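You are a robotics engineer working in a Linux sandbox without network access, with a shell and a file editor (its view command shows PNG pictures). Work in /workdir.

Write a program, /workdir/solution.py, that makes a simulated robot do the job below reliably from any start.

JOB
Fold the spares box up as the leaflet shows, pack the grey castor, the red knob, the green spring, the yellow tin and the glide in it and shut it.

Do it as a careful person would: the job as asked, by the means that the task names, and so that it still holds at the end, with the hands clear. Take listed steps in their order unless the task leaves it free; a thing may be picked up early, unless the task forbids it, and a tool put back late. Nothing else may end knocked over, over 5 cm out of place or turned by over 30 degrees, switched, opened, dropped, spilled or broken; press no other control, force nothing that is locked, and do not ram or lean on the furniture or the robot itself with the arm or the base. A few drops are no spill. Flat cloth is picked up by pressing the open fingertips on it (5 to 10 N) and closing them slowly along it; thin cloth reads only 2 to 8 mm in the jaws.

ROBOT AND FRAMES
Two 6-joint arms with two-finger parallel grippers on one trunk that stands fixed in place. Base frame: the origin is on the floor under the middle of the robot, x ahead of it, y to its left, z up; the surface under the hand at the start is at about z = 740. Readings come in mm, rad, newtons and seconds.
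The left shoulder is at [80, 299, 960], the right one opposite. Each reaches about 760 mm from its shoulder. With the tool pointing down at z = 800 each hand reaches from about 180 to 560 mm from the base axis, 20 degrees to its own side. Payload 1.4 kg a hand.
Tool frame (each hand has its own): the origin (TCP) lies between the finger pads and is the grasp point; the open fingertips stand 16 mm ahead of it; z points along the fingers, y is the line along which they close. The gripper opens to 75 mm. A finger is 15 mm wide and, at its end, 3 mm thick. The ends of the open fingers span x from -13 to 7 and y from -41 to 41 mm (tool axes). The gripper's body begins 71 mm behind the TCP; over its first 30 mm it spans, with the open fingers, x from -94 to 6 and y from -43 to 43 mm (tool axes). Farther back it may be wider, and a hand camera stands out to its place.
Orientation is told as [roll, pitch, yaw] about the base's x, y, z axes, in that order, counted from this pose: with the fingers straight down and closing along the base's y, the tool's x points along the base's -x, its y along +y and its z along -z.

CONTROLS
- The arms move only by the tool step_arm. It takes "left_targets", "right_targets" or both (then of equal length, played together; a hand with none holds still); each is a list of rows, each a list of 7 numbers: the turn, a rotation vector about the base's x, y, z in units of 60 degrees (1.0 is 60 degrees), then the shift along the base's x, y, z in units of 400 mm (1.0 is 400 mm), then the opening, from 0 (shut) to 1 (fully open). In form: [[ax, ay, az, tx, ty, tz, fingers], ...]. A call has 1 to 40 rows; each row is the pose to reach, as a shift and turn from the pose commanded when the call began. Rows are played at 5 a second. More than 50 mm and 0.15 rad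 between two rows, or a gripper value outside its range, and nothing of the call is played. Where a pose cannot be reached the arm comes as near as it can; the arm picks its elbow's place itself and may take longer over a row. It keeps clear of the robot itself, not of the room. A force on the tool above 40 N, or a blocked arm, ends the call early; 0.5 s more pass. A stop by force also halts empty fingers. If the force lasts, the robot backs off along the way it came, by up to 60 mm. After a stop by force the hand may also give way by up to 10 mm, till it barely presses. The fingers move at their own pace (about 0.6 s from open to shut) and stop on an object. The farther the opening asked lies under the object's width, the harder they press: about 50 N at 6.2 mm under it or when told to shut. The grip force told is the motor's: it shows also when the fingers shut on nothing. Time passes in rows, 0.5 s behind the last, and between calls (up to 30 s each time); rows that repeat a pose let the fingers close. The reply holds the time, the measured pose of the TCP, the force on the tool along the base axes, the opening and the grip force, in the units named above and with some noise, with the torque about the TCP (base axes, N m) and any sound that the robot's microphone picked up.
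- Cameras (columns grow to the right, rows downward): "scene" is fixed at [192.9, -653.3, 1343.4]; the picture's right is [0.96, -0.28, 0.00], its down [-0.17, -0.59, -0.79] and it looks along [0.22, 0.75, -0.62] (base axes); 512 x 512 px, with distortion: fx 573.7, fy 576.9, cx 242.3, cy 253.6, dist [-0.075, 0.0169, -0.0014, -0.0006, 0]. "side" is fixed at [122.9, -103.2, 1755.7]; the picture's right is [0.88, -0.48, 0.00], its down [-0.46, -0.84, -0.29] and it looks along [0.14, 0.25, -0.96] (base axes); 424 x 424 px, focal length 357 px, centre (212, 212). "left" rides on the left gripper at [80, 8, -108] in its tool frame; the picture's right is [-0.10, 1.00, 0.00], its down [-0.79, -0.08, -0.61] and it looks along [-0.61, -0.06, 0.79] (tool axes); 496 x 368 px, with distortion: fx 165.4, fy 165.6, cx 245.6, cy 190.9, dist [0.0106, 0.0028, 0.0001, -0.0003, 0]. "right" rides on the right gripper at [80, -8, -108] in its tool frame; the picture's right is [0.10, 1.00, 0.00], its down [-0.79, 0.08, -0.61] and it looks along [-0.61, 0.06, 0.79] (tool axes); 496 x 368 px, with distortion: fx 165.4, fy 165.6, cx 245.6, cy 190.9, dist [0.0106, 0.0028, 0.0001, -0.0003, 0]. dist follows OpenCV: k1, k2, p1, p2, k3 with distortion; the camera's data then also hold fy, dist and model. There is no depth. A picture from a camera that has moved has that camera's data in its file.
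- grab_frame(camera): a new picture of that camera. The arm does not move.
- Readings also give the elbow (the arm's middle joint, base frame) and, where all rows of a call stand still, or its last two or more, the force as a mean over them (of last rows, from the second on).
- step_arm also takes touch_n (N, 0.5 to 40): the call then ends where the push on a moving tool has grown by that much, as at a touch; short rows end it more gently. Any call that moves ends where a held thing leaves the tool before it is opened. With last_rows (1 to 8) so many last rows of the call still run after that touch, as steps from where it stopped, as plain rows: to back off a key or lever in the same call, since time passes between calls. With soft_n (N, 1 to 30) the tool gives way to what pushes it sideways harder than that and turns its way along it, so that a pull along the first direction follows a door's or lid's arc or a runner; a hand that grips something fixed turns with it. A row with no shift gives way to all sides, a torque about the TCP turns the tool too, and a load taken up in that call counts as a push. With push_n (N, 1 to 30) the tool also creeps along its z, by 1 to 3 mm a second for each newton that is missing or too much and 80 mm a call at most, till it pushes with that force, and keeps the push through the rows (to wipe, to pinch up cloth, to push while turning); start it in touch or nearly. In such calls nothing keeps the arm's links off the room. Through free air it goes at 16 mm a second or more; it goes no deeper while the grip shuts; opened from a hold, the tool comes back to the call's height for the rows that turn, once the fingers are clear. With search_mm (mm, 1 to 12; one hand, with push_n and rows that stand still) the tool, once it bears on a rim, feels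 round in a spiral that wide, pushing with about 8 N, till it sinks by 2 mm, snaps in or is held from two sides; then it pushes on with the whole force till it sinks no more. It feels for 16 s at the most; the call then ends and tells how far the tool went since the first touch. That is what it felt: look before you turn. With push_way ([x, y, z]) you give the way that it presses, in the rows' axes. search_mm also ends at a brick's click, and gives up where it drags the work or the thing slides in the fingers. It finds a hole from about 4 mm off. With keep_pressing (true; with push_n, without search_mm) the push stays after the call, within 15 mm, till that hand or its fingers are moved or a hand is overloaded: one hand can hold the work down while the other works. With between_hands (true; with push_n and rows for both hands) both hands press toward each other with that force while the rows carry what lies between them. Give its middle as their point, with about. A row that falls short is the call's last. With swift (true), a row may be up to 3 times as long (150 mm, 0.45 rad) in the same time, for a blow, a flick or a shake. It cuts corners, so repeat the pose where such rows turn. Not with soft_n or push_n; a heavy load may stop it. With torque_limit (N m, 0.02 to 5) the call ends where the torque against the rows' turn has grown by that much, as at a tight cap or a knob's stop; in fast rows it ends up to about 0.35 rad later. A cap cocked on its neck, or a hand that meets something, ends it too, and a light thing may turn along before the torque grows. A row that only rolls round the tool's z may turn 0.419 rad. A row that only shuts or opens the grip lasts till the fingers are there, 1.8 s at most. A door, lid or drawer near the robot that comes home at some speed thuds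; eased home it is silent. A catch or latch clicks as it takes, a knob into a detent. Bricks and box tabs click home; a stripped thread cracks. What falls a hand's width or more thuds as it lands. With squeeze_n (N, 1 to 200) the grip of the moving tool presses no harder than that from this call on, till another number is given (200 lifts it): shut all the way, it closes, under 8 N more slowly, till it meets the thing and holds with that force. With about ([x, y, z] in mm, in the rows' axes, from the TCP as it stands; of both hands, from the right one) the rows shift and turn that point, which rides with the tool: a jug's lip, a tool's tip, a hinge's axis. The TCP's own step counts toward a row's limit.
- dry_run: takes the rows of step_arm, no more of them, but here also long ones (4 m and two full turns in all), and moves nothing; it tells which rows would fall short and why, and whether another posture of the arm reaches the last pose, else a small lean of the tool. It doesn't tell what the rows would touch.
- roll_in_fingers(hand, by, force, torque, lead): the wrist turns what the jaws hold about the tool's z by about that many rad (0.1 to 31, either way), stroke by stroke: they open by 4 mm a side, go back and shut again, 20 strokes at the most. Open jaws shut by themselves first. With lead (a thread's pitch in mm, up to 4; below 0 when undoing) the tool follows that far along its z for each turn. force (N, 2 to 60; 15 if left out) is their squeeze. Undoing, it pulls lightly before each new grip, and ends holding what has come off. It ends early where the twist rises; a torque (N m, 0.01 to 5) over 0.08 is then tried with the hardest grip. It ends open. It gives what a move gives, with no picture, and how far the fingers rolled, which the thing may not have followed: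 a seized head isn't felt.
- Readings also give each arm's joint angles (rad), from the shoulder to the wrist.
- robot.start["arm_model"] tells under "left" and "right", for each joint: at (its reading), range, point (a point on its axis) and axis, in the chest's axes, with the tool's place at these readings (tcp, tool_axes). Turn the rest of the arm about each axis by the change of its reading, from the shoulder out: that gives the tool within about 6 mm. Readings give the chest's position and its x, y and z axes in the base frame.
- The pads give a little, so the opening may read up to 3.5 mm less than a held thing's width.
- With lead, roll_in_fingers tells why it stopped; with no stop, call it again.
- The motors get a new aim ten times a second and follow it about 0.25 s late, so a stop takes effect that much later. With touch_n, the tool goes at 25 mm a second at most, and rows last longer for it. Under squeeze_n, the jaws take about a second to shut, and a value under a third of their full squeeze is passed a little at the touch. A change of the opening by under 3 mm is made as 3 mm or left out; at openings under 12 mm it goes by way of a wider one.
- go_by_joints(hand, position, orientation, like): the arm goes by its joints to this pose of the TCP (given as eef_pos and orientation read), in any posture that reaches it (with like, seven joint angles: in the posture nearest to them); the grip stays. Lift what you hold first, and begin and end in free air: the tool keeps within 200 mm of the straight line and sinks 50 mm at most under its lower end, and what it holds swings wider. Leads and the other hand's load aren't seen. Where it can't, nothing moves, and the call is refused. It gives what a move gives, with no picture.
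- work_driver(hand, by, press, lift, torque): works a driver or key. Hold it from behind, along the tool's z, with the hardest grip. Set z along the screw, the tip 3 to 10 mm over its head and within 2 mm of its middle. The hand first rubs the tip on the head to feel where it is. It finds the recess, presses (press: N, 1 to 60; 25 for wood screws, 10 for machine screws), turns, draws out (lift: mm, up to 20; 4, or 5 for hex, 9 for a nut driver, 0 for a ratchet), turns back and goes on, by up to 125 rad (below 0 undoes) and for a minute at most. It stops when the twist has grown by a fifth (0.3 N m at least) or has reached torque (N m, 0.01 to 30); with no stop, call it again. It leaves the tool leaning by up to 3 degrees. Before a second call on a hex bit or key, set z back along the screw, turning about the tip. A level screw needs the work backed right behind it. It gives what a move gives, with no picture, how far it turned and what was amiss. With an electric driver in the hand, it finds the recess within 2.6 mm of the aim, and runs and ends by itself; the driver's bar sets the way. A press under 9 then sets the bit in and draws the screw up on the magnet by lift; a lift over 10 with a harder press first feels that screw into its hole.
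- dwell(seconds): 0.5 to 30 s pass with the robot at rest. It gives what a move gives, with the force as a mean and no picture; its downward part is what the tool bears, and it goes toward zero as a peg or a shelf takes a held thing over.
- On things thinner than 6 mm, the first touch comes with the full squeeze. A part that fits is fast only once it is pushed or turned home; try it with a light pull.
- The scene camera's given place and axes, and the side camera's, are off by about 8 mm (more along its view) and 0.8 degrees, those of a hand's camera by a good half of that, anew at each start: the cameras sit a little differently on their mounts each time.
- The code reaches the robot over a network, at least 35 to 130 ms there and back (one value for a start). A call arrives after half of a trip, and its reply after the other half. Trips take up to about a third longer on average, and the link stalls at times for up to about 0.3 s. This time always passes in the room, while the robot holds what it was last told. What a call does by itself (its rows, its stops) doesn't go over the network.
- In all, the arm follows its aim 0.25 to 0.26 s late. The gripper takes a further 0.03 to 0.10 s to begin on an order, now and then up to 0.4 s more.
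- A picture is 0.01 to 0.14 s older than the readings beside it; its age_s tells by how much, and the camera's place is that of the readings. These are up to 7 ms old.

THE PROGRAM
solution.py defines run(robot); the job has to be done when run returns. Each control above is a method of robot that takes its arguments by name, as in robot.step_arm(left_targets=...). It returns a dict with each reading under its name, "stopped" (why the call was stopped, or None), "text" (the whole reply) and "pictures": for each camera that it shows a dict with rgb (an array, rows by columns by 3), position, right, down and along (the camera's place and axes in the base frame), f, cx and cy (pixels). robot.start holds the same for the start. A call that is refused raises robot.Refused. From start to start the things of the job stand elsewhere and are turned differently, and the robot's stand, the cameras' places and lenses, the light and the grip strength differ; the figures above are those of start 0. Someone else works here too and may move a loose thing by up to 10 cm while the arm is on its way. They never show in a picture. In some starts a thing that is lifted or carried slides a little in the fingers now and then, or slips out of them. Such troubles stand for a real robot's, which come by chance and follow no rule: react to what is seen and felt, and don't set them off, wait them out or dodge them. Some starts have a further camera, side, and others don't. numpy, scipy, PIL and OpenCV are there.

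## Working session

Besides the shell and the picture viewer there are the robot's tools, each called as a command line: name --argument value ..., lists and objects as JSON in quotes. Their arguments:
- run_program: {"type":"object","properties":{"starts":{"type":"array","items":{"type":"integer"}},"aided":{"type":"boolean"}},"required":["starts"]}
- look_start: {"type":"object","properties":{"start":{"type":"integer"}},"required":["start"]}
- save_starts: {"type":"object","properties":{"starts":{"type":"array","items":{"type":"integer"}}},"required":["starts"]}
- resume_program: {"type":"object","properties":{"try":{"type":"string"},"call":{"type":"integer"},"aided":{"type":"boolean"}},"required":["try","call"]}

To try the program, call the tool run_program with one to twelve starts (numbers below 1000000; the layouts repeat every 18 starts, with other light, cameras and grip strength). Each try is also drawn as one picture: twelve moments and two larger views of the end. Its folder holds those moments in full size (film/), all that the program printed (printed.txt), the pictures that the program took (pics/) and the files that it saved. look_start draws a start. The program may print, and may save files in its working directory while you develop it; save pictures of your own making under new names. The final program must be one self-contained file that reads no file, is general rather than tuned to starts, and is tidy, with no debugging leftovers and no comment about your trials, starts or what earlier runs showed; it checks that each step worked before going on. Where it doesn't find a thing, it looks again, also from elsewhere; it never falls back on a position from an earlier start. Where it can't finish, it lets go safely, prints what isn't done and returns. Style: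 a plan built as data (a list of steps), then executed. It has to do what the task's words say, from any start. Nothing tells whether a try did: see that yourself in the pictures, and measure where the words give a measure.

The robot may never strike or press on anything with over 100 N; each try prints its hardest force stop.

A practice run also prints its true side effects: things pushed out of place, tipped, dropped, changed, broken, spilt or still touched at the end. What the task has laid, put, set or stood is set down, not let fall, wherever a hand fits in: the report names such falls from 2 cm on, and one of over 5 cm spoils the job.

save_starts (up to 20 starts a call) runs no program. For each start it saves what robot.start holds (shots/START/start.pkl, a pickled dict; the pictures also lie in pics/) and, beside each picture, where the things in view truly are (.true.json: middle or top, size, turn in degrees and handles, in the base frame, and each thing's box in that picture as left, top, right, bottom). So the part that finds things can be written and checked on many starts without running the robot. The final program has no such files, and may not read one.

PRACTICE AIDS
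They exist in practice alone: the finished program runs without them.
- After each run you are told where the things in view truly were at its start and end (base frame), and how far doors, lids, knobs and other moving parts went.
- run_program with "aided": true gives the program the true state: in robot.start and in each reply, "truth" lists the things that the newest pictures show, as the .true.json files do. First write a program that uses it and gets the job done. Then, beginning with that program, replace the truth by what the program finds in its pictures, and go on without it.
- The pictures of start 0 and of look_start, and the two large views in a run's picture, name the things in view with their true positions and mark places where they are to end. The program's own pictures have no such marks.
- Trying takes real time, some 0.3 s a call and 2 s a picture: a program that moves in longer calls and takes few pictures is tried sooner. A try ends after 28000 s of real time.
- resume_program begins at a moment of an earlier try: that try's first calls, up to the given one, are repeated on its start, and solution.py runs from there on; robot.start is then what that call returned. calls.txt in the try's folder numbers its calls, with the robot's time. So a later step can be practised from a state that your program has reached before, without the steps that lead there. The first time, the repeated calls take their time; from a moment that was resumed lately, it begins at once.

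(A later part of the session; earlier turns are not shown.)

```bash
cd /workdir; cat src/b_arm.py src/c_sight.py
```

```text
from a_base import *
# ---------------------------------------------------------------- the arms

DOWN = np.diag([-1.0, 1.0, -1.0])
LOWEST = np.array([-2.583, -1.536, 0.38, -1.536, 0.035, -2.059])
HIGHEST = np.array([3.019, 2.059, 3.054, 1.536, 3.107, 2.059])
STIFFNESS = np.array([75, 72, 75, 21, 18, 15.0])      # N m / rad of the servos
DRAG = np.array([3.5, 10, 7, 5, 6, 6]) * 1e-3         # rad by which friction makes a joint trail
FLEX = np.array([1, 1.2, 0.5, 5, 7, 3]) * 1e-3        # rad / N m that the encoders do not see
PLAY = np.array([2.6, 0.6, 0, 0, 1, 0.7]) * 1e-3      # rad of backlash
LINK_WEIGHTS = np.array([0, 1.4, 1, 0.45, 0.4, 0.75]) * 9.81
TIP = np.array([0, 0, 16.0])
OPEN = 75.0


def chain(side, q):
    """Points on the six joint axes, the axes, and the tool's pose. side: 1 left, -1 right."""
    q = np.moveaxis(q, -1, 0)
    A0 = spin(2, q[0])
    A1 = A0 @ spin(1, q[1])
    A2 = A1 @ spin(1, q[2] - np.pi / 2)
    A3 = A2 @ spin(1, q[3] - np.pi / 2)
    A4 = A3 @ spin(0, np.pi / 2 - q[4])
    A5 = A4 @ spin(2, -q[5])
    steps = [0 * A0[..., 0] + [60, -300, 960], A0 @ [20, 0, 0], A1 @ [0, 0, 264], A2 @ [245, 0, 60],
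             A3 @ [0, 0, -74], 0 * A0[..., 0], A5 @ [-44, 0, -166.3]]
    mirror = np.array([1, -side, 1])
    points = np.cumsum(np.stack(steps, -2), -2) * mirror
    axes = np.stack([A0[..., 2], A0[..., 1], A0[..., 1], A0[..., 1], -A3[..., 0], -A4[..., 2]], -2)
    R = A5 @ DOWN * np.outer(mirror, mirror)
    return points[..., :6, :], axes * mirror * -side, rigid(R, points[..., 6, :])


def joints_of(side, T):
    """Joint angles for tool pose(s); beyond its reach the elbow comes out over-stretched."""
    mirror = np.array([1, -side, 1])
    M = T[..., :3, :3] * np.outer(mirror, mirror) @ DOWN
    wrist = T[..., :3, 3] * mirror + M @ [44, 0, 166.3] - [60, -300, 960]
    q0 = np.arctan2(wrist[..., 1], wrist[..., 0])
    N = spin(2, -q0) @ M
    pitch = np.arctan2(N[..., 0, 2], N[..., 2, 2])
    out = np.hypot(wrist[..., 0], wrist[..., 1]) - 20 + 74 * np.sin(pitch)
    up = wrist[..., 2] + 74 * np.cos(pitch)
    upper, fore = 264.0, np.hypot(245, 60)
    cosine = (out ** 2 + up ** 2 - upper ** 2 - fore ** 2) / (2 * upper * fore)
    bend = np.arccos(np.clip(cosine, -1, 1))
    q1 = np.arctan2(out, up) - np.arctan2(fore * np.sin(bend), upper + fore * np.cos(bend))
    q2 = bend + np.arctan2(60, 245) - np.maximum(cosine - 1, 0)
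    return np.stack([q0, q1, q2, pitch - q1 - q2 + np.pi, np.arccos(np.clip(-N[..., 1, 2], -1, 1)),
                     -np.arctan2(N[..., 1, 0], N[..., 1, 1])], -1)


def joint_room(q):
    return np.minimum(q - LOWEST, HIGHEST - q).min(-1)


def hand(yaw, lean_x=0.0, lean_y=0.0):
    """Tool orientation: fingers down, turned by yaw, then their tips swung towards +x and +y."""
    return spin(1, -rad(lean_x)) @ spin(0, rad(lean_y)) @ spin(2, rad(yaw)) @ DOWN


def place(R, point, at=TIP):
    """The tool pose with orientation R that has the tool's point `at` at `point`."""
    return rigid(R, np.asarray(point, float) - times(R, at))


class Arm:
    """Turns true poses and wanted forces into rows for a soft arm with calibration errors.

    The calibration holds six joint offsets, the camera's mount and the pose of the arm's foot.
    """

    def __init__(self, name, reply, calibration):
        self.name, self.side = name, 1 if name == 'left' else -1
        self.calibration = calibration
        self.heading = np.zeros(6)
        self.at = TIP
        self.home = place(hand(0), [300, 320 * self.side, 930])
        self.read(reply)
        self.opening = self.width
        self.restart()

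    def read(self, reply):
        R = Rotation.from_euler('xyz', reply[self.name + '_orientation']).as_matrix() @ DOWN
        self.told = rigid(R, reply[self.name + '_eef_pos'])
        self.force = np.array(reply[self.name + '_force'], float)
        self.width = float(reply[self.name + '_width'])

    def restart(self):
        """Take the measured pose as the commanded one."""
        self.rows, self.push = [], np.zeros(6)
        self.aim = self.last_row = self.told
        self.plan = self.pose()
        self.q = self.joints(self.plan)

    def foot(self, calibration):
        centre = np.array([60, 300 * self.side, 960.0])
        R = turn(calibration[15:18])
        return rigid(R, centre + calibration[12:15] - R @ centre)

    def joints(self, T):
        return joints_of(self.side, inverse(self.foot(self.calibration)) @ T)

    def yielding(self, q, push, at):
        """What the joints give unseen under weight and push, and the torques of the push."""
        P, Z, T = chain(self.side, q)
        lever = apply(T, at)[..., None, :] - P
        torque = np.sum(np.cross(Z, lever) * push[..., None, :3] + Z * push[..., None, 3:], -1) * 1e-3
        centres = (P + P[..., [0, 2, 3, 4, 4, 5], :]) / 2
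        centres[..., 5, :] += 70 * Z[..., 5, :]
        carried = np.triu(np.ones((6, 6))) * LINK_WEIGHTS
        moment = carried @ centres - P * carried.sum(1)[:, None]
        weight = (moment[..., 0] * Z[..., 1] - moment[..., 1] * Z[..., 0]) * 1e-3
        return FLEX * (weight - torque) - PLAY * np.clip(self.heading + torque / 0.3, -1, 1), torque

    def aim_joints(self, q, push, at):
        give, torque = self.yielding(q, push, at)
        return q - self.calibration[:6] - give + torque / STIFFNESS

    def softness(self, T, at=TIP):
        """The matrix of how far (mm / N) a point of the tool gives way."""
        P, Z, tool = chain(self.side, self.joints(T))
        speed = np.cross(Z, apply(tool, at)[..., None, :] - P)
        return np.swapaxes(speed, -1, -2) @ (speed / STIFFNESS[:, None]) * 1e-3

    def firmest(self, T, at=TIP):
        """The hardest press downwards that does not take the aim so far off that the arm counts as blocked."""
        return np.minimum(19, 88 / np.linalg.norm(self.softness(T, at)[..., 2], axis=-1))

    def bent_joints(self):
        q = joints_of(self.side, self.told)
        return q + self.yielding(q, self.push, self.at)[0]

    def pose(self, calibration=None, bent=None):
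        """Where the tool truly is."""
        calibration = self.calibration if calibration is None else calibration
        bent = self.bent_joints() if bent is None else bent
        return self.foot(calibration) @ chain(self.side, bent + calibration[:6])[2]

    def add(self, q, push):
        self.heading = np.clip(self.heading + 3 * (q - self.q) / DRAG, -1, 1)
        aim = self.aim_joints(q, push, self.at) + DRAG * self.heading
        if joint_room(aim) < -0.03:
            raise Trouble(f'the {self.name} arm cannot reach')
        T = chain(self.side, aim)[2]
        distance, angle = gap(self.last_row, T)
        n = int(max(distance / 48, angle / 0.145)) + 1
        self.rows += [(blend(self.last_row, T, k / n), self.opening) for k in range(1, n + 1)]
        self.last_row, self.q = T, q

    def go(self, T, push=(), opening=None, at=None, step=30.0):
        """Queue a straight move of the tool's point `at`, ending with this force and torque there."""
        push = np.r_[push, np.zeros(6 - len(push))]
        self.opening = self.opening if opening is None else opening
        self.at = self.at if at is None else at
        point = rigid(p=self.at)
        distance, angle = gap(self.plan @ point, T @ point)
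        n = int(max(distance / step, angle / 0.12, np.linalg.norm((push - self.push)[:3]) / 4.5)) + 1
        for u in np.arange(1, n + 1) / n:
            pose = blend(self.plan @ point, T @ point, u) @ inverse(point)
            self.add(self.joints(pose), self.push + u * (push - self.push))
        self.plan, self.push = T, push
        return self

    def swing(self, path):
        """Queue a free move through these joint angles."""
        self.push = np.zeros(6)
        for q in path:
            self.add(q, self.push)
        self.plan = self.foot(self.calibration) @ chain(self.side, self.q)[2]
        return self

    def wait(self, rows=1, opening=None):
        self.opening = self.opening if opening is None else opening
        self.rows += [(self.last_row, self.opening)] * rows
        return self

    def rise(self, height):
        return self.go(self.plan).go(shift(0, 0, height) @ self.plan)


def beads(a, b, n):
    return np.linspace(a, b, n)


def finger_beads():
    """Spheres (x, y, z, radius) that fill one shut finger, from its tip up."""
    rows = []
    for depth, n in ((2, 2), (11, 3), (23, 4), (38, 5), (56, 5), (74, 5)):
        taper = np.interp(np.linspace(0, 1, n), [0, 0.35, 1], [0.3 if depth > 30 else 0.12, 0.28, 0.12])
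        radius = (3.5 + depth * taper) / 2
        x = np.linspace(7 - radius[0], -8 - 1.08 * depth + radius[-1], n)
        rows.append(np.c_[x, radius, np.full(n, 16 - depth), radius])
    return np.vstack(rows)


FINGER = finger_beads()
BODY = np.vstack([beads((-10, -29, -86, 23), (-76, -26, -86, 23), 3), beads((-10, 29, -86, 23), (-76, 26, -86, 23), 3),
                  beads((-44, 0, -115, 33), (-44, 0, -175, 33), 3), beads((10, 0, -125, 14), (86, 0, -116, 20), 4)])
TIP_BEADS = np.flatnonzero(np.tile(FINGER[:, 2] > 0, 2))
PAD_BEADS = np.flatnonzero(np.tile(FINGER[:, 2] > -45, 2))
RADII = np.r_[FINGER[:, 3], FINGER[:, 3], BODY[:, 3], [36] * 2, [38] * 5, [42, 48, 52], [50, 46, 44, 44]]


def arm_beads(side, q, opening):
    """Centres of the spheres (RADII) that fill fingers, hand, wrist and arm."""
    P, Z, T = chain(side, q)
    finger = FINGER[:, :3] + vec(0, np.asarray(opening)[..., None] / 2, 0)
    tool = T[..., None, :, :]
    shoulder, elbow, fore, wrist = (P[..., k:k + 1, :] for k in (1, 2, 3, 4))
    forward = Z[..., 4:5, :] * side
    return np.concatenate([apply(tool, finger), apply(tool, finger * [1, -1, 1]), apply(tool, BODY[:, :3]),
                           wrist + forward * [[45], [70]], wrist + (fore - wrist) * [[0.55], [1]],
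                           fore + (elbow - fore) * np.linspace(0.15, 1, 6)[:, None],
                           elbow + (shoulder - elbow) * np.linspace(0.18, 0.72, 4)[:, None]], -2)
from b_arm import *
# ---------------------------------------------------------------- seeing the card

MOUNT = {'left': rigid(turn([-0.4967, -0.5469, 1.6024]), [79.8, 7.7, -107.7]),
         'right': rigid(turn([-0.5342, -0.4843, 1.4156]), [79.8, -7.7, -107.7])}
OPEN_TIPS = np.array([[6, -40, 16.5], [6, 40, 16.5]])


class Lens:
    """A picture with its camera model."""

    def __init__(self, picture):
        self.image = picture['rgb'].astype(np.float32)
        self.size = np.array(self.image.shape[1::-1])
        self.focal = np.array([picture['f'], picture.get('fy', picture['f'])])
        self.centre = np.array([picture['cx'], picture['cy']])
        self.dist = np.array(picture.get('dist', np.zeros(5)), float)
        U, _, V = np.linalg.svd(np.c_[picture['right'], picture['down'], picture['along']])
        self.pose = rigid(U @ V, picture['position'])

    def warp(self, n):
        x, y = n[..., 0], n[..., 1]
        r = np.minimum(x * x + y * y, 6.0)
        k1, k2, p1, p2, k3 = self.dist
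        gain = 1 + r * (k1 + r * (k2 + r * k3))
        return np.stack([x * gain + 2 * p1 * x * y + p2 * (r + 2 * x * x),
                         y * gain + p1 * (r + 2 * y * y) + 2 * p2 * x * y], -1)

    def pixels(self, points):
        return self.warp(points[..., :2] / np.maximum(points[..., 2:], 1.0)) * self.focal + self.centre

    def rays(self, pixels):
        n = warped = (np.asarray(pixels, float) - self.centre) / self.focal
        for _ in range(5):
            n = n + warped - self.warp(n)
        return vec(n[..., 0], n[..., 1], 1)

    def shows(self, points, border=6):
        pixels = self.pixels(points)
        return (points[..., 2] > 25) & (pixels > border).all(-1) & (pixels < self.size - 1 - border).all(-1)


def sample(image, pixels):
    flat = pixels.astype(np.float32).reshape(len(pixels), -1, 2)
    values = cv2.remap(image, flat[..., 0], flat[..., 1], cv2.INTER_LINEAR, borderMode=cv2.BORDER_REPLICATE)
    return values.reshape(pixels.shape[:-1] + image.shape[2:])


def warmth(rgb):
    return (rgb[..., 0] - rgb[..., 2]) / (rgb[..., 0] + rgb[..., 2] + 10)


def cast(frames, rays):
    """Depth of the first panel on each ray; frames map the panels to the camera."""
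    depth = np.full(len(rays), np.inf)
    for name, T in frames.items():
        normals = PANELS[name].planes[:, :3] @ T[:3, :3].T
        slope = normals @ rays.T
        t = (PANELS[name].planes[:, 3] + normals @ T[:3, 3])[:, None] / np.where(abs(slope) < 1e-9, 1e-9, slope)
        enter, leave = np.where(slope < 0, t, -np.inf).max(0), np.where(slope >= 0, t, np.inf).min(0)
        depth = np.where((enter < leave) & (enter > 0), np.minimum(enter, depth), depth)
    return depth


EDGE_POINTS = np.vstack([panel.edge_points for panel in PANELS.values()])
EDGE_OWNER = np.repeat(np.arange(len(PANELS)), [len(panel.edge_points) for panel in PANELS.values()])


def edge_points(frames, index=slice(None), ahead=0.0):
    T = np.array(list(frames.values()))[EDGE_OWNER[index]]
    return apply(T, EDGE_POINTS[index, :3] + ahead * EDGE_POINTS[index, 3:])


def silhouette(lens, frames):
    """The edge points on the card's outline in a picture: their numbers, pixels and outward normals."""
    points = edge_points(frames)
    pixels = lens.pixels(points)
    along = lens.pixels(edge_points(frames, ahead=1.0)) - pixels
    length = np.hypot(*along.T)
    index = np.flatnonzero(lens.shows(points) & (length * points[:, 2] / lens.focal[0] > 0.25))
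    pixels, normals = pixels[index], along[index, ::-1] * [1, -1] / length[index, None]
    card = np.array([cast(frames, lens.rays(pixels + normals * k)) < np.inf for k in (-5, -2.5, -0.15, 0.15, 2.5, 5)])
    outward, inward = card[:3].all(0) & ~card[3:].any(0), card[3:].all(0) & ~card[:3].any(0)
    normals[inward] *= -1
    keep = outward | inward
    return index[keep], pixels[keep], normals[keep]


def find_edges(image, pixels, normals, span):
    """How far along each normal the card ends against the table, and whether it was seen to."""
    span = span[:, None]
    reach = np.ceil(span.max())
    k = np.arange(-reach - 3, reach + 4.0)
    lines = pixels[:, None] + normals[:, None] * k[:, None]
    colour = np.mean([sample(image, lines + normals[:, None, ::-1] * [-j, j]) for j in (-1.2, 0, 1.2)], 0)
    u = colour[..., 0] - colour[..., 2]
    fall = (u[:, :-4] + 1.5 * u[:, 1:-3] - 1.5 * u[:, 3:-1] - u[:, 4:]) / 2.5
    inner, outer, here, k = colour[:, :-6], colour[:, 6:], fall[:, 1:-1], k[3:-3]
    good = ((here >= fall[:, :-2]) & (here > fall[:, 2:]) & (here > 12) & (abs(k) <= span) & (warmth(inner) > 0.09)
            & (warmth(outer) < np.minimum(warmth(inner) - 0.12, 0.08)) & (outer[..., 2] > 1.08 * inner[..., 2]))
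    score = good * np.minimum(here, 45) * np.exp(-0.7 * (k / span) ** 2)
    best = score.argmax(1)
    a, b, c = (fall[np.arange(len(pixels)), best + j] for j in range(3))
    return k[best] + np.clip(0.5 * (a - c) / np.minimum(a - 2 * b + c, -1e-6), -0.5, 0.5), score.max(1) > 0


def find_fingertip(grey, pixel, r=14):
    """The pixel of the dark fingertip near this one, if it stands against an even background."""
    u, v = pixel.astype(int)
    patch = grey[v - r:v + r + 8, u - r:u + r + 1]
    light, dark = np.median(patch[:r // 2]), np.percentile(patch[-8:], 15)
    if light < 1.5 * dark + 10:
        return None
    count, labels = cv2.connectedComponents((patch < (light + dark) / 2).astype(np.uint8))
    finger = (labels == np.bincount(labels[-1], minlength=count)[1:].argmax() + 1).astype(np.uint8)
    top = np.flatnonzero(finger.any(1))[0]
    near = cv2.dilate(finger, np.ones((5, 5)))
    ring = (cv2.dilate(near, np.ones((5, 5))) > near)[:top + 8]
    core = cv2.erode(finger, np.ones((3, 3)))[top + 4:top + 9] > 0
    if not 4 < top < len(patch) - 9 or not core.any():
        return None
    around = patch[:top + 8][ring]
    light = np.median(around)
    if around.std() > 0.08 * light:
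        return None
    cover = np.clip((light - patch) / (light - np.median(patch[top + 4:top + 9][core])), 0, 1) * near
    widths = cover.sum(1)
    row = np.interp(2.0, np.maximum.accumulate(widths[:top + 6]), np.arange(top + 6))
    middles = cover @ np.arange(2 * r + 1) / np.maximum(widths, 1e-6)
    return np.array([u - r + np.interp(row + np.arange(2, 6), np.arange(len(patch)), middles).mean(), v - r + row])


def slopes(function, x, index):
    """Jacobian of a function with respect to some entries of x."""
    value = function(x)
    J = np.zeros((len(value), len(x)))
    for i in index:
        J[:, i] = (function(x + 1e-5 * (np.arange(len(x)) == i)) - value) / 1e-5
    return J


class Belief:
    """Kalman filter for the box's place, its creases, both arms' calibration and one picture's jitter."""

    PLACE = np.arange(3)
    FOLDS = np.arange(3, 3 + len(CREASES))
    ARM = {'left': FOLDS[-1] + 1 + np.arange(18), 'right': FOLDS[-1] + 19 + np.arange(18)}
    JITTER = FOLDS[-1] + 37 + np.arange(6)

    def __init__(self):
        self.x = np.zeros(self.JITTER[-1] + 1)
        self.P = np.eye(len(self.x)) * 0.2 ** 2
        for index in self.ARM.values():
            self.expect(index, [0, -0.011, 0.012] + [0] * 11 + [-2, 0, -0.014, 0],
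                        [0.01, 0.012, 0.015, 0.035, 0.03, 0.05, 4, 4, 5] + [0.008] * 3 + [5, 5, 5, 0.008, 0.008, 0.003])

    def box(self, x=None):
        x = self.x if x is None else x
        return rigid(spin(2, x[2]), [x[0], x[1], TABLE])

    def folds(self, x=None):
        return dict(zip(CREASES, (self.x if x is None else x)[self.FOLDS]))

    def expect(self, index, value, deviation):
        self.x[index] = value
        self.P[index, :] = self.P[:, index] = 0
        self.P[index, index] = np.square(deviation)

    def expect_folds(self, folds, deviation):
        self.expect(self.FOLDS[[CREASES.index(name) for name in folds]], list(folds.values()), deviation)

    def loosen(self, mm):
        self.P[self.PLACE, self.PLACE] += np.square([mm, mm, mm / 150])

    def camera(self, arm, bent, x):
        calibration = x[self.ARM[arm.name]]
        return arm.pose(calibration, bent) @ MOUNT[arm.name] @ nudge(calibration[6:12]) @ nudge(x[self.JITTER])

    def see_fingertips(self, arm, lens):
        index = self.ARM[arm.name][6:12]
        for tip in OPEN_TIPS:
            def pixel(x):
                return lens.pixels(apply(inverse(MOUNT[arm.name] @ nudge(x[index])), tip))

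            seen = find_fingertip(lens.image.mean(2), pixel(0 * self.x))
            if seen is None:
                continue
            J, error = slopes(pixel, self.x, index), seen - pixel(self.x)
            S = J @ self.P @ J.T + 0.25 * np.eye(2)
            if error @ np.linalg.solve(S, error) < 14:
                gain = self.P @ J.T @ np.linalg.inv(S)
                self.x, self.P = self.x + gain @ error, self.P - gain @ S @ gain.T

    def see_card(self, arm, lens):
        """Fit the card's outline to a picture; returns the share of the outline that was found."""
        self.expect(self.JITTER, 0, [0.7] * 3 + [0.002] * 3)
        bent, x, C, W, share = arm.bent_joints(), self.x.copy(), self.P, np.linalg.inv(self.P), 0.0

        def view(x):
            return inverse(self.camera(arm, bent, x)) @ self.box(x)

        for round_ in range(7):
            V, frames = view(x), panel_frames(self.folds(x))
            index, pixels, normals = silhouette(lens, {name: V @ T for name, T in frames.items()})
            if len(index) < 8:
                break

            def across(V, points):
                return np.sum(lens.pixels(apply(V, points)) * normals, 1)

            points = edge_points(frames, index)
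            J = (slopes(lambda x: across(view(x), points), x, np.r_[self.PLACE, self.ARM[arm.name], self.JITTER])
                 + slopes(lambda x: across(V, edge_points(panel_frames(self.folds(x)), index)), x, self.FOLDS))
            doubt = np.maximum(np.sum(J @ self.P * J, 1) * 0.36 ** round_, np.sum(J @ C * J, 1))
            span = np.clip(2.5 * np.sqrt(doubt), 3, 28)
            offset, found = find_edges(lens.image, pixels, normals, span)
            J, offset, span, change = J[found], offset[found], span[found], np.zeros(len(x))
            for k in (2, 3, 5):
                scale = np.maximum(span / k, 0.6)
                weight = 0.2 / scale ** 2 / (1 + ((offset - J @ change) / scale) ** 2) ** 1.5
                H = W + J.T @ (J * weight[:, None])
                change = np.linalg.solve(H, J.T @ (weight * offset) - W @ (x - self.x))
            x, C = x + change, np.linalg.inv(H)
            share = np.sum(abs(offset - J @ change) < 1.2) / len(index)
        self.x, self.P = x, (C + C.T) / 2
        lens.pose = self.camera(arm, bent, x)
        return share
```

```bash
cd /workdir; cat src/d_plan.py
```

```text
from c_sight import *
# ---------------------------------------------------------------- choosing and making moves

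SHELF = np.array([[1, 0, 0, 172], [0, 1, 0, 425], [0, -1, 0, 425], [0, 0, 1, 853], [0, 0, -1, -795.0]])
UNLIMITED = 200


@dataclass
class Move:
    """A waypoint of a stroke. Pose, push and point hold one entry for each option of the stroke."""
    pose: np.ndarray
    opening: float = 0.0
    force: np.ndarray = (0.0, 0.0, 0.0)
    torque: np.ndarray = (0.0, 0.0, 0.0)
    at: np.ndarray = (0.0, 0.0, 16.0)
    folds: dict = field(default_factory=dict)   # creases that the stroke has bent by then
    touches: tuple = ()                         # panels or spares that the pads may touch
    box: np.ndarray = None                      # where the stroke has dragged the box by then
    grip: float = 0.0                           # how far under `opening` the jaws are asked to go
    step: float = 30.0
    pause: int = 0
    cost: np.ndarray = 0.0                      # how little each option is liked

    def push(self):
        return np.concatenate(np.broadcast_arrays(self.force, self.torque), -1).astype(float)


@dataclass
class Stroke:
    """The ways to do one thing: rows of options, and an arm's moves for such rows."""
    options: np.ndarray
    moves: callable
    mismatch: callable = None  # of a hold: how badly each row suits the working hand's option


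def penalty(margin):
    return np.where(margin > 0, np.exp(-np.maximum(margin, 0)), np.inf)


def solid_distance(points, planes):
    return (points @ planes[:, :3].T - planes[:, 3]).max(-1)


def arm_gap(one, many):
    """Least distance of one arm's beads from each set of the other's."""
    one, many = (np.float32(points - [350, 0, 850]) for points in (one, many))
    square = (many * many).sum(-1)[..., None] + (one * one).sum(-1) - 2 * many @ one.T
    return (np.sqrt(np.maximum(square, 0)) - np.float32(RADII[:, None] + RADII)).min((1, 2))


class Hands:
    """Both arms, what is known of the table, and moves that keep clear of it."""

    def __init__(self, robot):
        self.robot, self.belief = robot, Belief()
        self.arms = [Arm(name, robot.start, self.belief.x[Belief.ARM[name]]) for name in ('left', 'right')]
        self.spares, self.obstacles = {}, []

    def other(self, arm):
        return self.arms[arm is self.arms[0]]

    def call(self, control, **arguments):
        return getattr(self.robot, control)(**arguments)

    def play(self, **options):
        """Play the queued rows of both arms together."""
        queues = {arm: arm.rows for arm in self.arms if arm.rows}
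        for arm in self.arms:
            arm.rows = []
        count, text = max(map(len, queues.values()), default=0), ''
        for first in range(0, count, 40):
            parts = {arm: [rows[min(k, len(rows) - 1)] for k in range(first, min(count, first + 40))]
                     for arm, rows in queues.items()}
            targets = {arm.name + '_targets': [[*rotvec(T[:3, :3] @ arm.aim[:3, :3].T) / rad(60),
                                                *(T[:3, 3] - arm.aim[:3, 3]) / 400, opening / OPEN]
                                               for T, opening in part] for arm, part in parts.items()}
            try:
                reply = self.call('step_arm', **targets, **options)
            except self.robot.Refused as refusal:
                for arm in parts:
                    arm.restart()
                raise Trouble(f'a move was refused: {refusal}') from None
            for arm in self.arms:
                arm.read(reply)
            for arm, part in parts.items():
                arm.aim = part[-1][0]
            text += reply['text']
            if reply['stopped'] or 'out of reach' in reply['text']:
                for arm in parts:
                    arm.restart()
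                raise Trouble(f'a move was cut short: {reply["stopped"] or "out of reach"}')
        return text

    def picture(self, arm):
        lens = Lens(self.call('grab_frame', camera=arm.name)['pictures'][arm.name])
        arm.told = lens.pose @ inverse(MOUNT[arm.name])
        if arm.width > OPEN - 1:
            self.belief.see_fingertips(arm, lens)
        lens.pose = self.belief.camera(arm, arm.bent_joints(), self.belief.x)
        return lens

    def look(self, arm):
        lens = self.picture(arm)
        lens.share = self.belief.see_card(arm, lens)
        for each in self.arms:
            each.calibration = self.belief.x[Belief.ARM[each.name]]
        return lens

    def shapes(self, arm, q, opening, push=np.zeros(6), at=TIP):
        """Beads of the arm as it stands, beads as its controller sees it, and the room left to its joints."""
        aim = arm.aim_joints(q, push, at)
        real = apply(arm.foot(arm.calibration), arm_beads(arm.side, q, opening))
        return real, arm_beads(arm.side, aim, opening), joint_room(aim)

    def margins(self, shapes, folds={}, touches=(), box=None):
        """Clearances, each in units of what is comfortable."""
        real, aimed, room = shapes
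        tips, pads = np.zeros((2, len(RADII)))
        tips[TIP_BEADS] = pads[PAD_BEADS] = 999
        card, things = np.full((2,) + real.shape[:-1], 999.0)
        local = apply(inverse(self.belief.box() if box is None else box), real)
        for name, frame in panel_frames(self.belief.folds() | folds).items():
            card = np.minimum(card, card_distance(local, name, frame) + pads * (name in touches))
        for name, spare in self.spares.items():
            things = np.minimum(things, spare.distance(real) + pads * (name in touches))
        for planes in self.obstacles:
            things = np.minimum(things, (solid_distance(real, planes) - RADII - 6) / 2 + RADII)
        clearances = [(card - 1, 5), (things - 1, 5), (real[..., 2] - TABLE + tips, 3),
                      (np.minimum(solid_distance(real, SHELF), solid_distance(aimed, SHELF)) - 2, 5)]
        return np.stack([room / 0.06] + [(d - RADII).min(-1) / unit for d, unit in clearances], -1)

    def rate(self, arm, moves):
        """The options of a stroke that can be made: their numbers, their costs and their beads at each move."""
        count = max(len(move.pose) for move in moves)
        joints = [np.broadcast_to(arm.joints(move.pose), (count, 6)) for move in moves]
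        keep = np.flatnonzero(joint_room(np.array(joints)).min(0) > -0.05)
        cost, shapes = np.zeros((len(keep), 5)), []
        for move, q in zip(moves, joints):
            if not len(keep):
                break
            push, at = np.broadcast_to(move.push(), (count, 6)), np.broadcast_to(move.at, (count, 3))
            shape = self.shapes(arm, q[keep], move.opening, push[keep], at[keep])
            cost = np.maximum(cost, penalty(self.margins(shape, move.folds, move.touches, move.box)))
            good = np.isfinite(cost).all(1)
            keep, cost, shapes = keep[good], cost[good], [s[:, good] for s in shapes + [np.array(shape[:2])]]
        return keep, cost.sum(1) + np.broadcast_to(sum(move.cost for move in moves), count)[keep], np.array(shapes)

    def choose(self, stroke, hold=None, arms=None):
        """The least cost of a stroke, its arm and option, and the other arm's option for holding meanwhile."""
        best, choice = np.inf, None
        for arm in arms or self.arms:
            moves = stroke.moves(arm, stroke.options)
            keep, cost, shapes = self.rate(arm, moves)
            if not len(keep):
                continue
            if hold is None:
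                if cost.min() < best:
                    best, choice = cost.min(), (arm, stroke.options[keep[cost.argmin()]], None)
                continue
            holding = hold.moves(self.other(arm), hold.options)
            holding += [replace(holding[-1], folds=move.folds, cost=0) for move in moves[::-2]]
            held, held_cost, held_shapes = self.rate(self.other(arm), holding)
            for i in np.argsort(cost)[:200 * bool(len(held))]:
                total = cost[i] + held_cost + hold.mismatch(hold.options[held], stroke.options[keep[i]])
                crowding = np.zeros(len(held))
                for shape in shapes[::-2, :, i]:
                    for k in (0, 1):
                        j = np.flatnonzero(total + crowding < best)
                        crowding[j] = np.maximum(crowding[j], penalty((arm_gap(shape[k], held_shapes[-1, k, j]) - 5) / 8))
                j = np.argmin(total + crowding)
                if total[j] + crowding[j] < best:
                    best, choice = total[j] + crowding[j], (arm, stroke.options[keep[i]], hold.options[held[j]])
        return best, choice

    def route(self, arm, goal, opening):
        """Joint angles of a free way to a pose, or None."""
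        other, best, choice = self.other(arm), np.inf, None
        beside = self.shapes(other, other.q, other.width, other.push, other.at)
        detours = [shift(0, y * arm.side, z) for y, z in ((0, 0), (0, 45), (0, 110), (80, 30))]
        for via, first, last in itertools.product(([], [arm.home]), detours, detours):
            corners = arm.joints(np.array([arm.plan, first @ arm.plan, *via, last @ goal, goal]))
            path = [corners[0]]
            for a, b in zip(corners, corners[1:]):
                n = int(np.ceil(np.max(abs(b - a) / [0.06, 0.07, 0.09, 0.11, 0.11, 0.13])))
                path += list(np.linspace(a, b, n + 1)[1:])
            if len(path) / 40 > best:
                continue
            shapes = self.shapes(arm, np.array(path), np.where(np.arange(len(path)) < len(path) // 2, arm.width, opening))
            apart = np.minimum(arm_gap(beside[0], shapes[0]), arm_gap(beside[1], shapes[1]))
            margins = np.c_[self.margins(shapes), (apart - (5 if other.push.any() else 25)) / 8]
            allowed = np.minimum(0, np.minimum(margins[0], margins[-1]) - 0.3)
            allowed[-1] = min(0, margins[0, -1] - 0.1)
            cost = len(path) / 40 + np.exp(-np.clip(margins / 3, -2, None)).sum() / 4
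            if (margins >= allowed).all() and cost < best:
                best, choice = cost, path
        return choice

    def travel(self, arm, goal, opening=None, ask=True):
        """Queue a move through free air; the other arm makes way if it has to."""
        opening, other = arm.opening if opening is None else opening, self.other(arm)
        path = self.route(arm, goal, opening)
        if path is None and ask and not other.push.any():
            self.travel(other, other.home, ask=False)
            self.play()
            path = self.route(arm, goal, opening)
        if path is None:
            raise Trouble(f'no free way for the {arm.name} arm')
        arm.swing(path[:len(path) // 2])
        arm.opening = opening
        return arm.swing(path[len(path) // 2:])

    def park(self, arm):
        if gap(arm.plan, arm.home)[0] > 25:
            self.travel(arm, arm.home)
            self.play()

    def follow(self, arm, moves, holder=None):
        """Queue a stroke; the hand that holds the work leans against its sideways push."""
        for move in moves:
            arm.go(move.pose, move.push(), max(move.opening - move.grip, 0), np.array(move.at), move.step)
            arm.wait(move.pause)
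            if holder:
                holder.wait(max(0, len(arm.rows) - len(holder.rows) - 1))
                holder.go(holder.plan, np.r_[-0.45 * move.push()[:2], holder.push[2]])
```

```bash
cd /workdir; cat src/f_fold.py
```

```text
from d_plan import *
# ---------------------------------------------------------------- folding

SHUT = np.vstack([FINGER, FINGER * [1, -1, 1, 1]])
FLAT = panel_frames({})


def stands_out(R, direction, depth=12):
    """How far the last `depth` mm of the shut fingers stand out from their tip in this direction."""
    near = SHUT[SHUT[:, 2] > TIP[2] - depth]
    way = times(np.swapaxes(R, -1, -2), direction)
    return np.max(way @ (near[:, :3] - TIP).T + near[:, 3], -1)


def free_edge(name):
    """The middle and half the length of a panel's free edge, along its crease."""
    corners = apply(inverse(crease_frame(name)), vec(*PANELS[name].corners.T, 0))
    ends = corners[corners[:, 0] > PANELS[name].width - 0.5, 1]
    return ends.mean(), np.ptp(ends) / 2


def outward(angle):
    """Direction of a panel that is folded by this angle, and the normal of its outer face."""
    c, s = np.cos(rad(angle)), np.sin(rad(angle))
    return vec(c, 0, s), vec(s, 0, -c)


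def overhang(R):
    """By how many degrees the fingers lean over an edge that they push towards -x."""
    return np.degrees(np.arctan((stands_out(R, [-1, 0, 0], 25) - stands_out(R, [-1, 0, 0], 5)) / 21))


def clear(move, offset, **more):
    """A waypoint beside another, with no push."""
    return replace(move, pose=rigid(p=offset) @ move.pose, force=np.zeros(3), torque=np.zeros(3), **more)


class Folder(Hands):
    """The strokes that fold the card."""

    def hinge(self, name):
        return self.belief.box() @ FLAT[name] @ crease_frame(name)

    def lying(self):
        """The panels that lie on the table, or nearly."""
        return tuple(name for name, T in panel_frames(self.belief.folds()).items() if T[2, 2] > 0.9)

    def holding(self, xs, ys, best):
        """Shut fingers press the card on the table at one of these places, if they can near `best`."""
        def moves(arm, options):
            x, y, yaw, lean_x, lean_y = options.T
            R, box = hand(yaw, lean_x, lean_y), self.belief.box()
            low = 2 * HALF + stands_out(R, -UP)
            over = [Move(box @ place(R, vec(x, y, low + z)), step=20, touches=self.lying() * (z < 9)) for z in (70, 6, 0)]
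            press = arm.firmest(over[2].pose)
            return [*over[:2], replace(over[2], force=-11 * UP, step=3, pause=1),
                    replace(over[2], force=vec(0, 0, -press), cost=np.hypot(lean_x, lean_y) / 80 + (19 - press) / 5)]

        def mismatch(options, work):
            return np.hypot(*(options[:, :2] - best(work)).T) / 80

        return Stroke(grid(xs, ys, range(-135, 181, 45), (-20, 0, 20), (-28, 0, 28)), moves, mismatch)

    def begin(self, stroke, hold=None, arms=None):
        """Choose a stroke, take hold, look from its first pose; returns the arm, its moves and the holder."""
        cost, choice = self.choose(stroke, hold, arms)
        if choice is None:
            raise Trouble('no room for the hands')
        arm, option, held = choice
        holder = self.other(arm) if hold else None
        if holder:
            *down, press = hold.moves(holder, held)
            self.travel(holder, down[0].pose, 0)
            self.play()
            self.follow(holder, down[1:])
            self.play()
            holder.go(holder.pose(), press.push())
            self.play()
        else:
            self.park(self.other(arm))
        first = stroke.moves(arm, option)[0]
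        self.travel(arm, first.pose, first.opening).wait(1)
        self.play()
        self.look(arm)
        return arm, stroke.moves(arm, option), holder

    def end(self, holder):
        if holder:
            holder.rise(18)
            self.play()
        self.belief.loosen(2)

    def cracking(self, name):
        """One open finger pins the card beside a crease; the other grips the flap's edge and tips it up."""
        width, (middle, half) = PANELS[name].width, free_edge(name)
        span, lying = OPEN - 5, self.lying()

        def moves(arm, options):
            along, flip, lean, most = options.T
            F = self.hinge(name)

            def move(tilt, opening, height=0, down=0, inward=0, lift=0, **more):
                at = vec(np.where(lean * flip < 0, 5, -7) * (lean != 0), -flip * opening / 2, TIP[2])
                R = spin(1, -rad(tilt)) @ spin(0, rad(lean)) @ hand(-90 * flip)
                return Move(F @ place(R, vec(width - span, along, HALF + height), at), opening,
                            times(F[:3, :3], vec(-inward, 0, -down)), F[:3, 1] * -lift * opening, at,
                            touches=lying, **more)

            press = arm.firmest(move(0, OPEN).pose, move(0, OPEN).at)
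            cost = abs(along - middle) / 100 + abs(lean) / 20 + (19 - press) / 3 + (47 - most) / 25
            tips = [move(most * u, span, 0, press - k, 4 + 4 * k, 4 * k, grip=22)
                    for u, k in zip(np.linspace(0.06, 1, 10), np.minimum(1, np.arange(1, 11) / 4))]
            return [move(-3, OPEN, 50, cost=cost), move(-3, OPEN, 6, step=10), move(-3, OPEN, 0, 8, lift=-3, step=3),
                    move(-3, OPEN, 0, press, lift=-3), move(-3, span, 0, press, 4, -3, grip=12, pause=4), *tips,
                    move(most, OPEN, 0, press - 4), move(0, OPEN), move(0, OPEN, 60)]

        if name == 'inner':
            return Stroke(grid(range(-24, 25, 12), (-1, 1), range(-24, 25, 8), [47]), moves)
        return Stroke(grid(middle + np.linspace(-1, 1, 5) * (half - 12), (-1, 1), range(-24, 25, 8), (27, 37, 47)), moves)

    def crack(self, name):
        arm, moves, _ = self.begin(self.cracking(name))
        self.follow(arm, moves[:-1])
        self.play(squeeze_n=self.SQ)
        self.follow(arm, moves[-1:])
        self.play(squeeze_n=UNLIMITED)
        self.end(None)
    SQ = 12

    def pushing(self, root, name, folds, R, along, yields, overlap, share=0.85):
        """The shut fingers bear on a panel's edge or outer face while the crease `yields` gives way."""
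        F, frames = self.hinge(root), panel_frames(self.belief.folds() | folds)
        to_root = inverse(frames[PANELS[root].parent] @ crease_frame(root))
        panel, crease = (to_root @ frames[n] @ crease_frame(n) for n in (name, yields))
        angle = (np.degrees(np.arctan2(panel[2, 0], panel[0, 0])) + 90) % 360 - 90
        edge = apply(panel, [PANELS[name].width, 0, -HALF])
        way, normal = outward(np.maximum(angle, 90 + np.degrees(np.arcsin(R[..., 0, 2]))))
        tip = edge - min(overlap, edge[2] + 1) * way + stands_out(R, -normal)[..., None] * normal + vec(0, along, 0)
        lever = edge - overlap * outward(angle)[0] * (angle > 85) - crease[:3, 3]
        slope = (np.degrees(np.arctan2(lever[2], lever[0])) + 90) % 360 - 90
        radial, across = outward(slope)
        need = share * crease_moment(yields, folds[yields] + 3, self.belief.folds()[yields]) / np.linalg.norm(lever)
        slant = np.clip(90 + overhang(R) - slope - 10, 0, 68)
        force = -need * (across + np.tan(rad(slant))[..., None] * radial)
        return Move(F @ place(R, tip), 0, times(F[:3, :3], force), folds=folds, touches=(name,), step=12)

    def folding_over(self, name, angle):
        """A raised flap is pushed over until it nearly lies on its neighbour, so that it springs back upright."""
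        middle, half = free_edge(name)

        def moves(arm, options):
            along, R = options.T[0], hand(*options.T[1:])
            rest, away = max(self.belief.folds()[name], 6), self.hinge(name)[:3, 0]
            path = [self.pushing(name, name, {name: a}, R, along, name, 14) for a in np.linspace(rest, angle, 9)]
            cost = abs(along - middle) / 150 + (np.maximum(overhang(R) + 5, 0) / 18) ** 2 + np.hypot(*options.T[2:]) / 80
            return [clear(path[0], 9 * away + 65 * UP, cost=cost), clear(path[0], 9 * away + 8 * UP, step=20),
                    clear(path[0], 9 * away, step=4), *path]

        options = grid(middle + np.linspace(-1, 1, 5) * (half - 12), range(-90, 91, 30), (-24, -12, 0, 12), (-20, 0, 20))
        return Stroke(options[overhang(hand(*options.T[1:])) < 24], moves)

    def drive(self, arm, holder, path, angles, lead=15):
        """Push along a path of moves no faster than the card follows; returns the angle that was reached."""
        tips = np.array([apply(move.pose, move.at) for move in path])
        reached, share, stuck = angles[0], 1.0, 0
        self.follow(arm, [replace(path[0], force=path[0].force / 2, step=3, pause=1)], holder)
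        for tried in range(int(np.ptp(angles) / 8) + 6):
            self.play()
            here = apply(arm.pose(), arm.at)
            now = np.argmin(np.linalg.norm(tips - here, axis=1) + 99 * (abs(angles - reached) > 60))
            gained, reached = angles[now] - reached, angles[now]
            self.note(f'drive {reached:.0f} share {share:.1f}', arm)
            stuck = (stuck + 1) * (gained < 2 and tried > 0)
            if reached > angles[-1] - 2 or stuck > 3:
                break
            if tried:
                share = np.clip(share + np.interp(gained / lead, [0.1, 0.6, 1, 1.5], [0.3, 0, 0, -0.3]), 0.4, 2.2)
            goal = np.argmin(abs(angles - reached - lead))
            stray = here - tips[now]
            stray *= np.interp(reached, [60, 90], [0.8, 0.3])
            ahead, force = tips[goal] + stray - here, share * path[goal].force
            soft = arm.softness(arm.plan, arm.at)
            scale = min(1, 26 / np.linalg.norm(force + np.linalg.solve(soft, ahead)), 90 / np.linalg.norm(ahead + soft @ force))
            pose = place(path[goal].pose[:3, :3], here + scale * ahead, arm.at)
            self.follow(arm, [replace(path[goal], pose=pose, force=scale * force, step=8)], holder)
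        self.play()
        return reached

    def holding_for(self, name):
        """Where to hold the card while this flap is folded over."""
        def beside(work):
            return apply(crease_frame(name), [-90, work[0], 0])[:2]

        if name.endswith('side'):
            return self.holding(np.array([-55, -25, 5]) * PANELS[name].way[0], (-62, -30, 0, 30, 62), beside)
        if name == 'flap':
            return self.holding((-60, -30, 0, 30, 60), (160, 175, 190), beside)
        return self.holding(np.array([-60, -30, 0]) * PANELS[name].way[0], (142, 170, 200, 230, 260), beside)

    def fold_over(self, name, angle):
        arm, moves, holder = self.begin(self.folding_over(name, angle), self.holding_for(name))
        local, away = inverse(self.hinge(name)) @ moves[0].pose, self.hinge(name)[:3, 0]
        rest = max(self.belief.folds()[name], 6)

        def at(a, overlap=14, share=1.0):
            return self.pushing(name, name, {name: a}, local[:3, :3], apply(local, TIP)[1], name, overlap, share)

        self.follow(arm, moves[:3], holder)
        if rest < 22:
            angles, overlap = np.arange(rest, 62, 1.0), PANELS[name].width * np.sin(rad(rest)) + 1
            reached = self.drive(arm, holder, [at(a, overlap) for a in angles], angles)
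            rest = max(rest, rest_after(reached))
            self.follow(arm, [at((rest + reached) / 2, overlap, 0.3), clear(at(rest, overlap), 7 * away),
                              clear(at(rest), 7 * away, step=4)], holder)
        angles = np.arange(rest, angle + 1, 1.0)
        reached = self.drive(arm, holder, [at(a) for a in angles], angles)
        back = np.linspace(reached, rest_after(reached) - 8, 4)[1:]
        self.follow(arm, [*[at(a, share=u) for a, u in zip(back, (0.4, 0.15, 0))], clear(at(back[-1]), 8 * away + 45 * UP)], holder)
        self.play()
        self.end(holder)
        self.belief.expect_folds({name: rest_after(reached + 2)}, 6)

    def turning_ear(self, name, angle):
        """The ear is pinched from above and rolled round its upright crease, nearly on to the side wall."""
        s, t = PANELS[PANELS[name].parent].way[0], PANELS[name].way[1]

        def moves(arm, options):
            radius, flip, lean = options.T
            box, rest, back = self.belief.box(), self.belief.folds()[name], rest_after(angle)

            def move(a, opening=3, height=0, load=0.0, **more):
                yaw = rad(90 * t + s * t * a)
                R = spin(2, yaw + np.pi * (flip < 0)) @ hand(0, lean)
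                point = vec(96.6 * s + radius * np.cos(yaw), 73.3 * t + radius * np.sin(yaw), 33 + height)
                force = load / 2 / 40 * s * t * vec(-np.sin(yaw), np.cos(yaw), 0)
                return Move(box @ place(R, point), opening, box[:3, :3] @ force, load / 2 * s * t * UP, folds={name: a},
                            touches=(name, PANELS[name].parent), grip=3 * (opening == 3), **more)

            cost = abs(radius - 44) / 30 + (flip < 0) * 0.3 + abs(lean) / 20
            return [move(rest, 30, 50, cost=cost), move(rest, 30, step=12), move(rest, pause=2),
                    *[move(a, load=crease_moment(name, a, rest)) for a in np.linspace(rest, angle, 9)[1:]],
                    move(angle, load=crease_moment(name, angle, rest), pause=1),
                    move((angle + back) / 2, load=60), move(back), move(back, 22, pause=2), move(back, 22, 50)]

        return Stroke(grid((38, 44), (-1, 1), (-16, -8, 0, 8, 16)), moves)

    def turn_ear(self, name, angle):
        hold = self.holding((-50, 0, 50), (-165, -105, -40, 0, 40, 105, 165), lambda work: (0, 0))
        arm, moves, holder = self.begin(self.turning_ear(name, angle), hold)
        self.follow(arm, moves[:-4])
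        self.play()
        self.note('turned', arm)
        self.follow(arm, moves[-4:])
        self.play()
        self.end(holder)
        self.belief.expect_folds({name: rest_after(angle)}, 8)

    def rolling_front(self):
        """One finger raises the front and rolls the inner wall over; then both squeeze the double wall home."""
        chain_, span = ('front', 'top', 'inner'), 52
        touches = (*chain_, 'left tab', 'right tab', 'left front ear', 'right front ear')

        def moves(arm, options):
            along, flip, lean = options.T
            F, R = self.hinge('front'), spin(0, rad(lean)) @ hand(90 * flip)
            _, top, inner = rest = [self.belief.folds()[name] for name in chain_]

            def lift(angles, yields='front', overlap=16, share=0.85):
                move = self.pushing('front', 'inner', dict(zip(chain_, angles)), R, along, yields, overlap, share)
                return replace(move, pose=rigid(p=F[:3, 0] * span / 2) @ move.pose, opening=span, touches=touches,
                               at=vec(0, flip * span / 2, TIP[2]), step=16)

            def squeeze(angle, down, height=0, opening=None, **more):
                way, normal = outward(180 + angle)
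                x, _, z = vec(-7.1, 0, 53) + 38 * way + HALF * normal
                opening = 3 - x if opening is None else opening
                pose = place(R, vec(x + min(opening, 3 - x) / 2, along, z + height + stands_out(R, -UP, 4)))
                return Move(F @ pose, opening, -down * UP, folds=dict(zip(chain_, (90, 90, angle))), touches=touches,
                            step=12, **more)

            first, away = lift(rest), F[:3, 0]
            again = lift((22, top, inner))
            cost = abs(along) / 100 + abs(lean) / 25
            return [clear(first, 12 * away + 70 * UP, cost=cost), clear(first, 12 * away + 8 * UP, step=20),
                    clear(first, 12 * away, step=4), replace(first, step=4),
                    *[lift((a, top + 7, inner + 6), overlap=8) for a in (8, 18, 30, 42, 54)],
                    lift((36, top + 3, inner + 3), overlap=8, share=0.3), clear(lift((22, top, inner), overlap=8), 5 * away),
                    clear(again, 5 * away, step=4), *[lift((a, top + 7, inner + 6)) for a in np.linspace(30, 90, 6)],
                    *[lift((90, a, max(15, inner)), 'top') for a in (30, 45, 60, 75)],
                    *[squeeze(a, 3) for a in range(20, 71, 10)], squeeze(80, 2, -4, pause=2),
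                    squeeze(90, 2, -6, opening=20, pause=1), squeeze(90, 2, -6, opening=10, grip=10, pause=4),
                    squeeze(90, 0, opening=30, pause=2), squeeze(90, 0, 70, opening=30)]

        return Stroke(grid((-20, 0, 20), (-1, 1), range(-24, 25, 8)), moves)

    def roll_front(self):
        hold = self.holding((-50, -25, 0, 25, 50), (15, 35, 55), lambda work: (0, 0))
        arm, moves, holder = self.begin(self.rolling_front(), hold)
        self.follow(arm, moves[:-2], holder)
        self.play()
        self.note('rolled', arm)
        self.follow(arm, moves[-2:], holder)
        self.play()
        self.end(holder)
        self.belief.expect_folds({'front': 90, 'top': 90, 'inner': 90}, 2)

    def dragging(self, goal):
        """A standing wall is pinched from above and led to where the box is to lie."""
        walls = [name for name in ('left side', 'right side', 'front') if self.belief.folds()[name] > 75]
        touches = (*walls, 'top', 'inner', *[name for name in CREASES if name.endswith('ear')])

        def moves(arm, options):
            wall, along, flip, lean = options.T
            start, frames = self.belief.box(), np.array([self.hinge(name) for name in walls])
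            double = np.array([name == 'front' for name in walls])[wall.astype(int)]
            grasp = frames[wall.astype(int)] @ place(spin(0, rad(lean)) @ hand(90 * flip), vec(-3.5 * double, along, 32))

            def move(u, opening, height=0, **more):
                box = blend(start, goal, u)
                return Move(shift(0, 0, height) @ box @ inverse(start) @ grasp, opening, touches=touches, box=box, **more)

            return [move(0, 36, 55, cost=abs(along) / 100 + abs(lean) / 30), move(0, 36, step=12), move(0, 6, grip=6, pause=3),
                    *[move(u, 6, 1.5, grip=6, step=12) for u in (0.1, 0.4, 0.7, 1)], move(1, 6, grip=6, pause=1),
                    move(1, 36, pause=2), move(1, 36, 55)]

        return Stroke(grid(range(len(walls)), (-25, 0, 25), (-1, 1), range(-24, 25, 12)), moves)

    def drag(self, goal):
        arm, moves, _ = self.begin(self.dragging(goal))
        self.follow(arm, moves[1:])
        self.play()
        self.belief.expect(Belief.PLACE, [*goal[:2, 3], np.arctan2(goal[1, 0], goal[0, 0])], [5, 5, 0.05])
```

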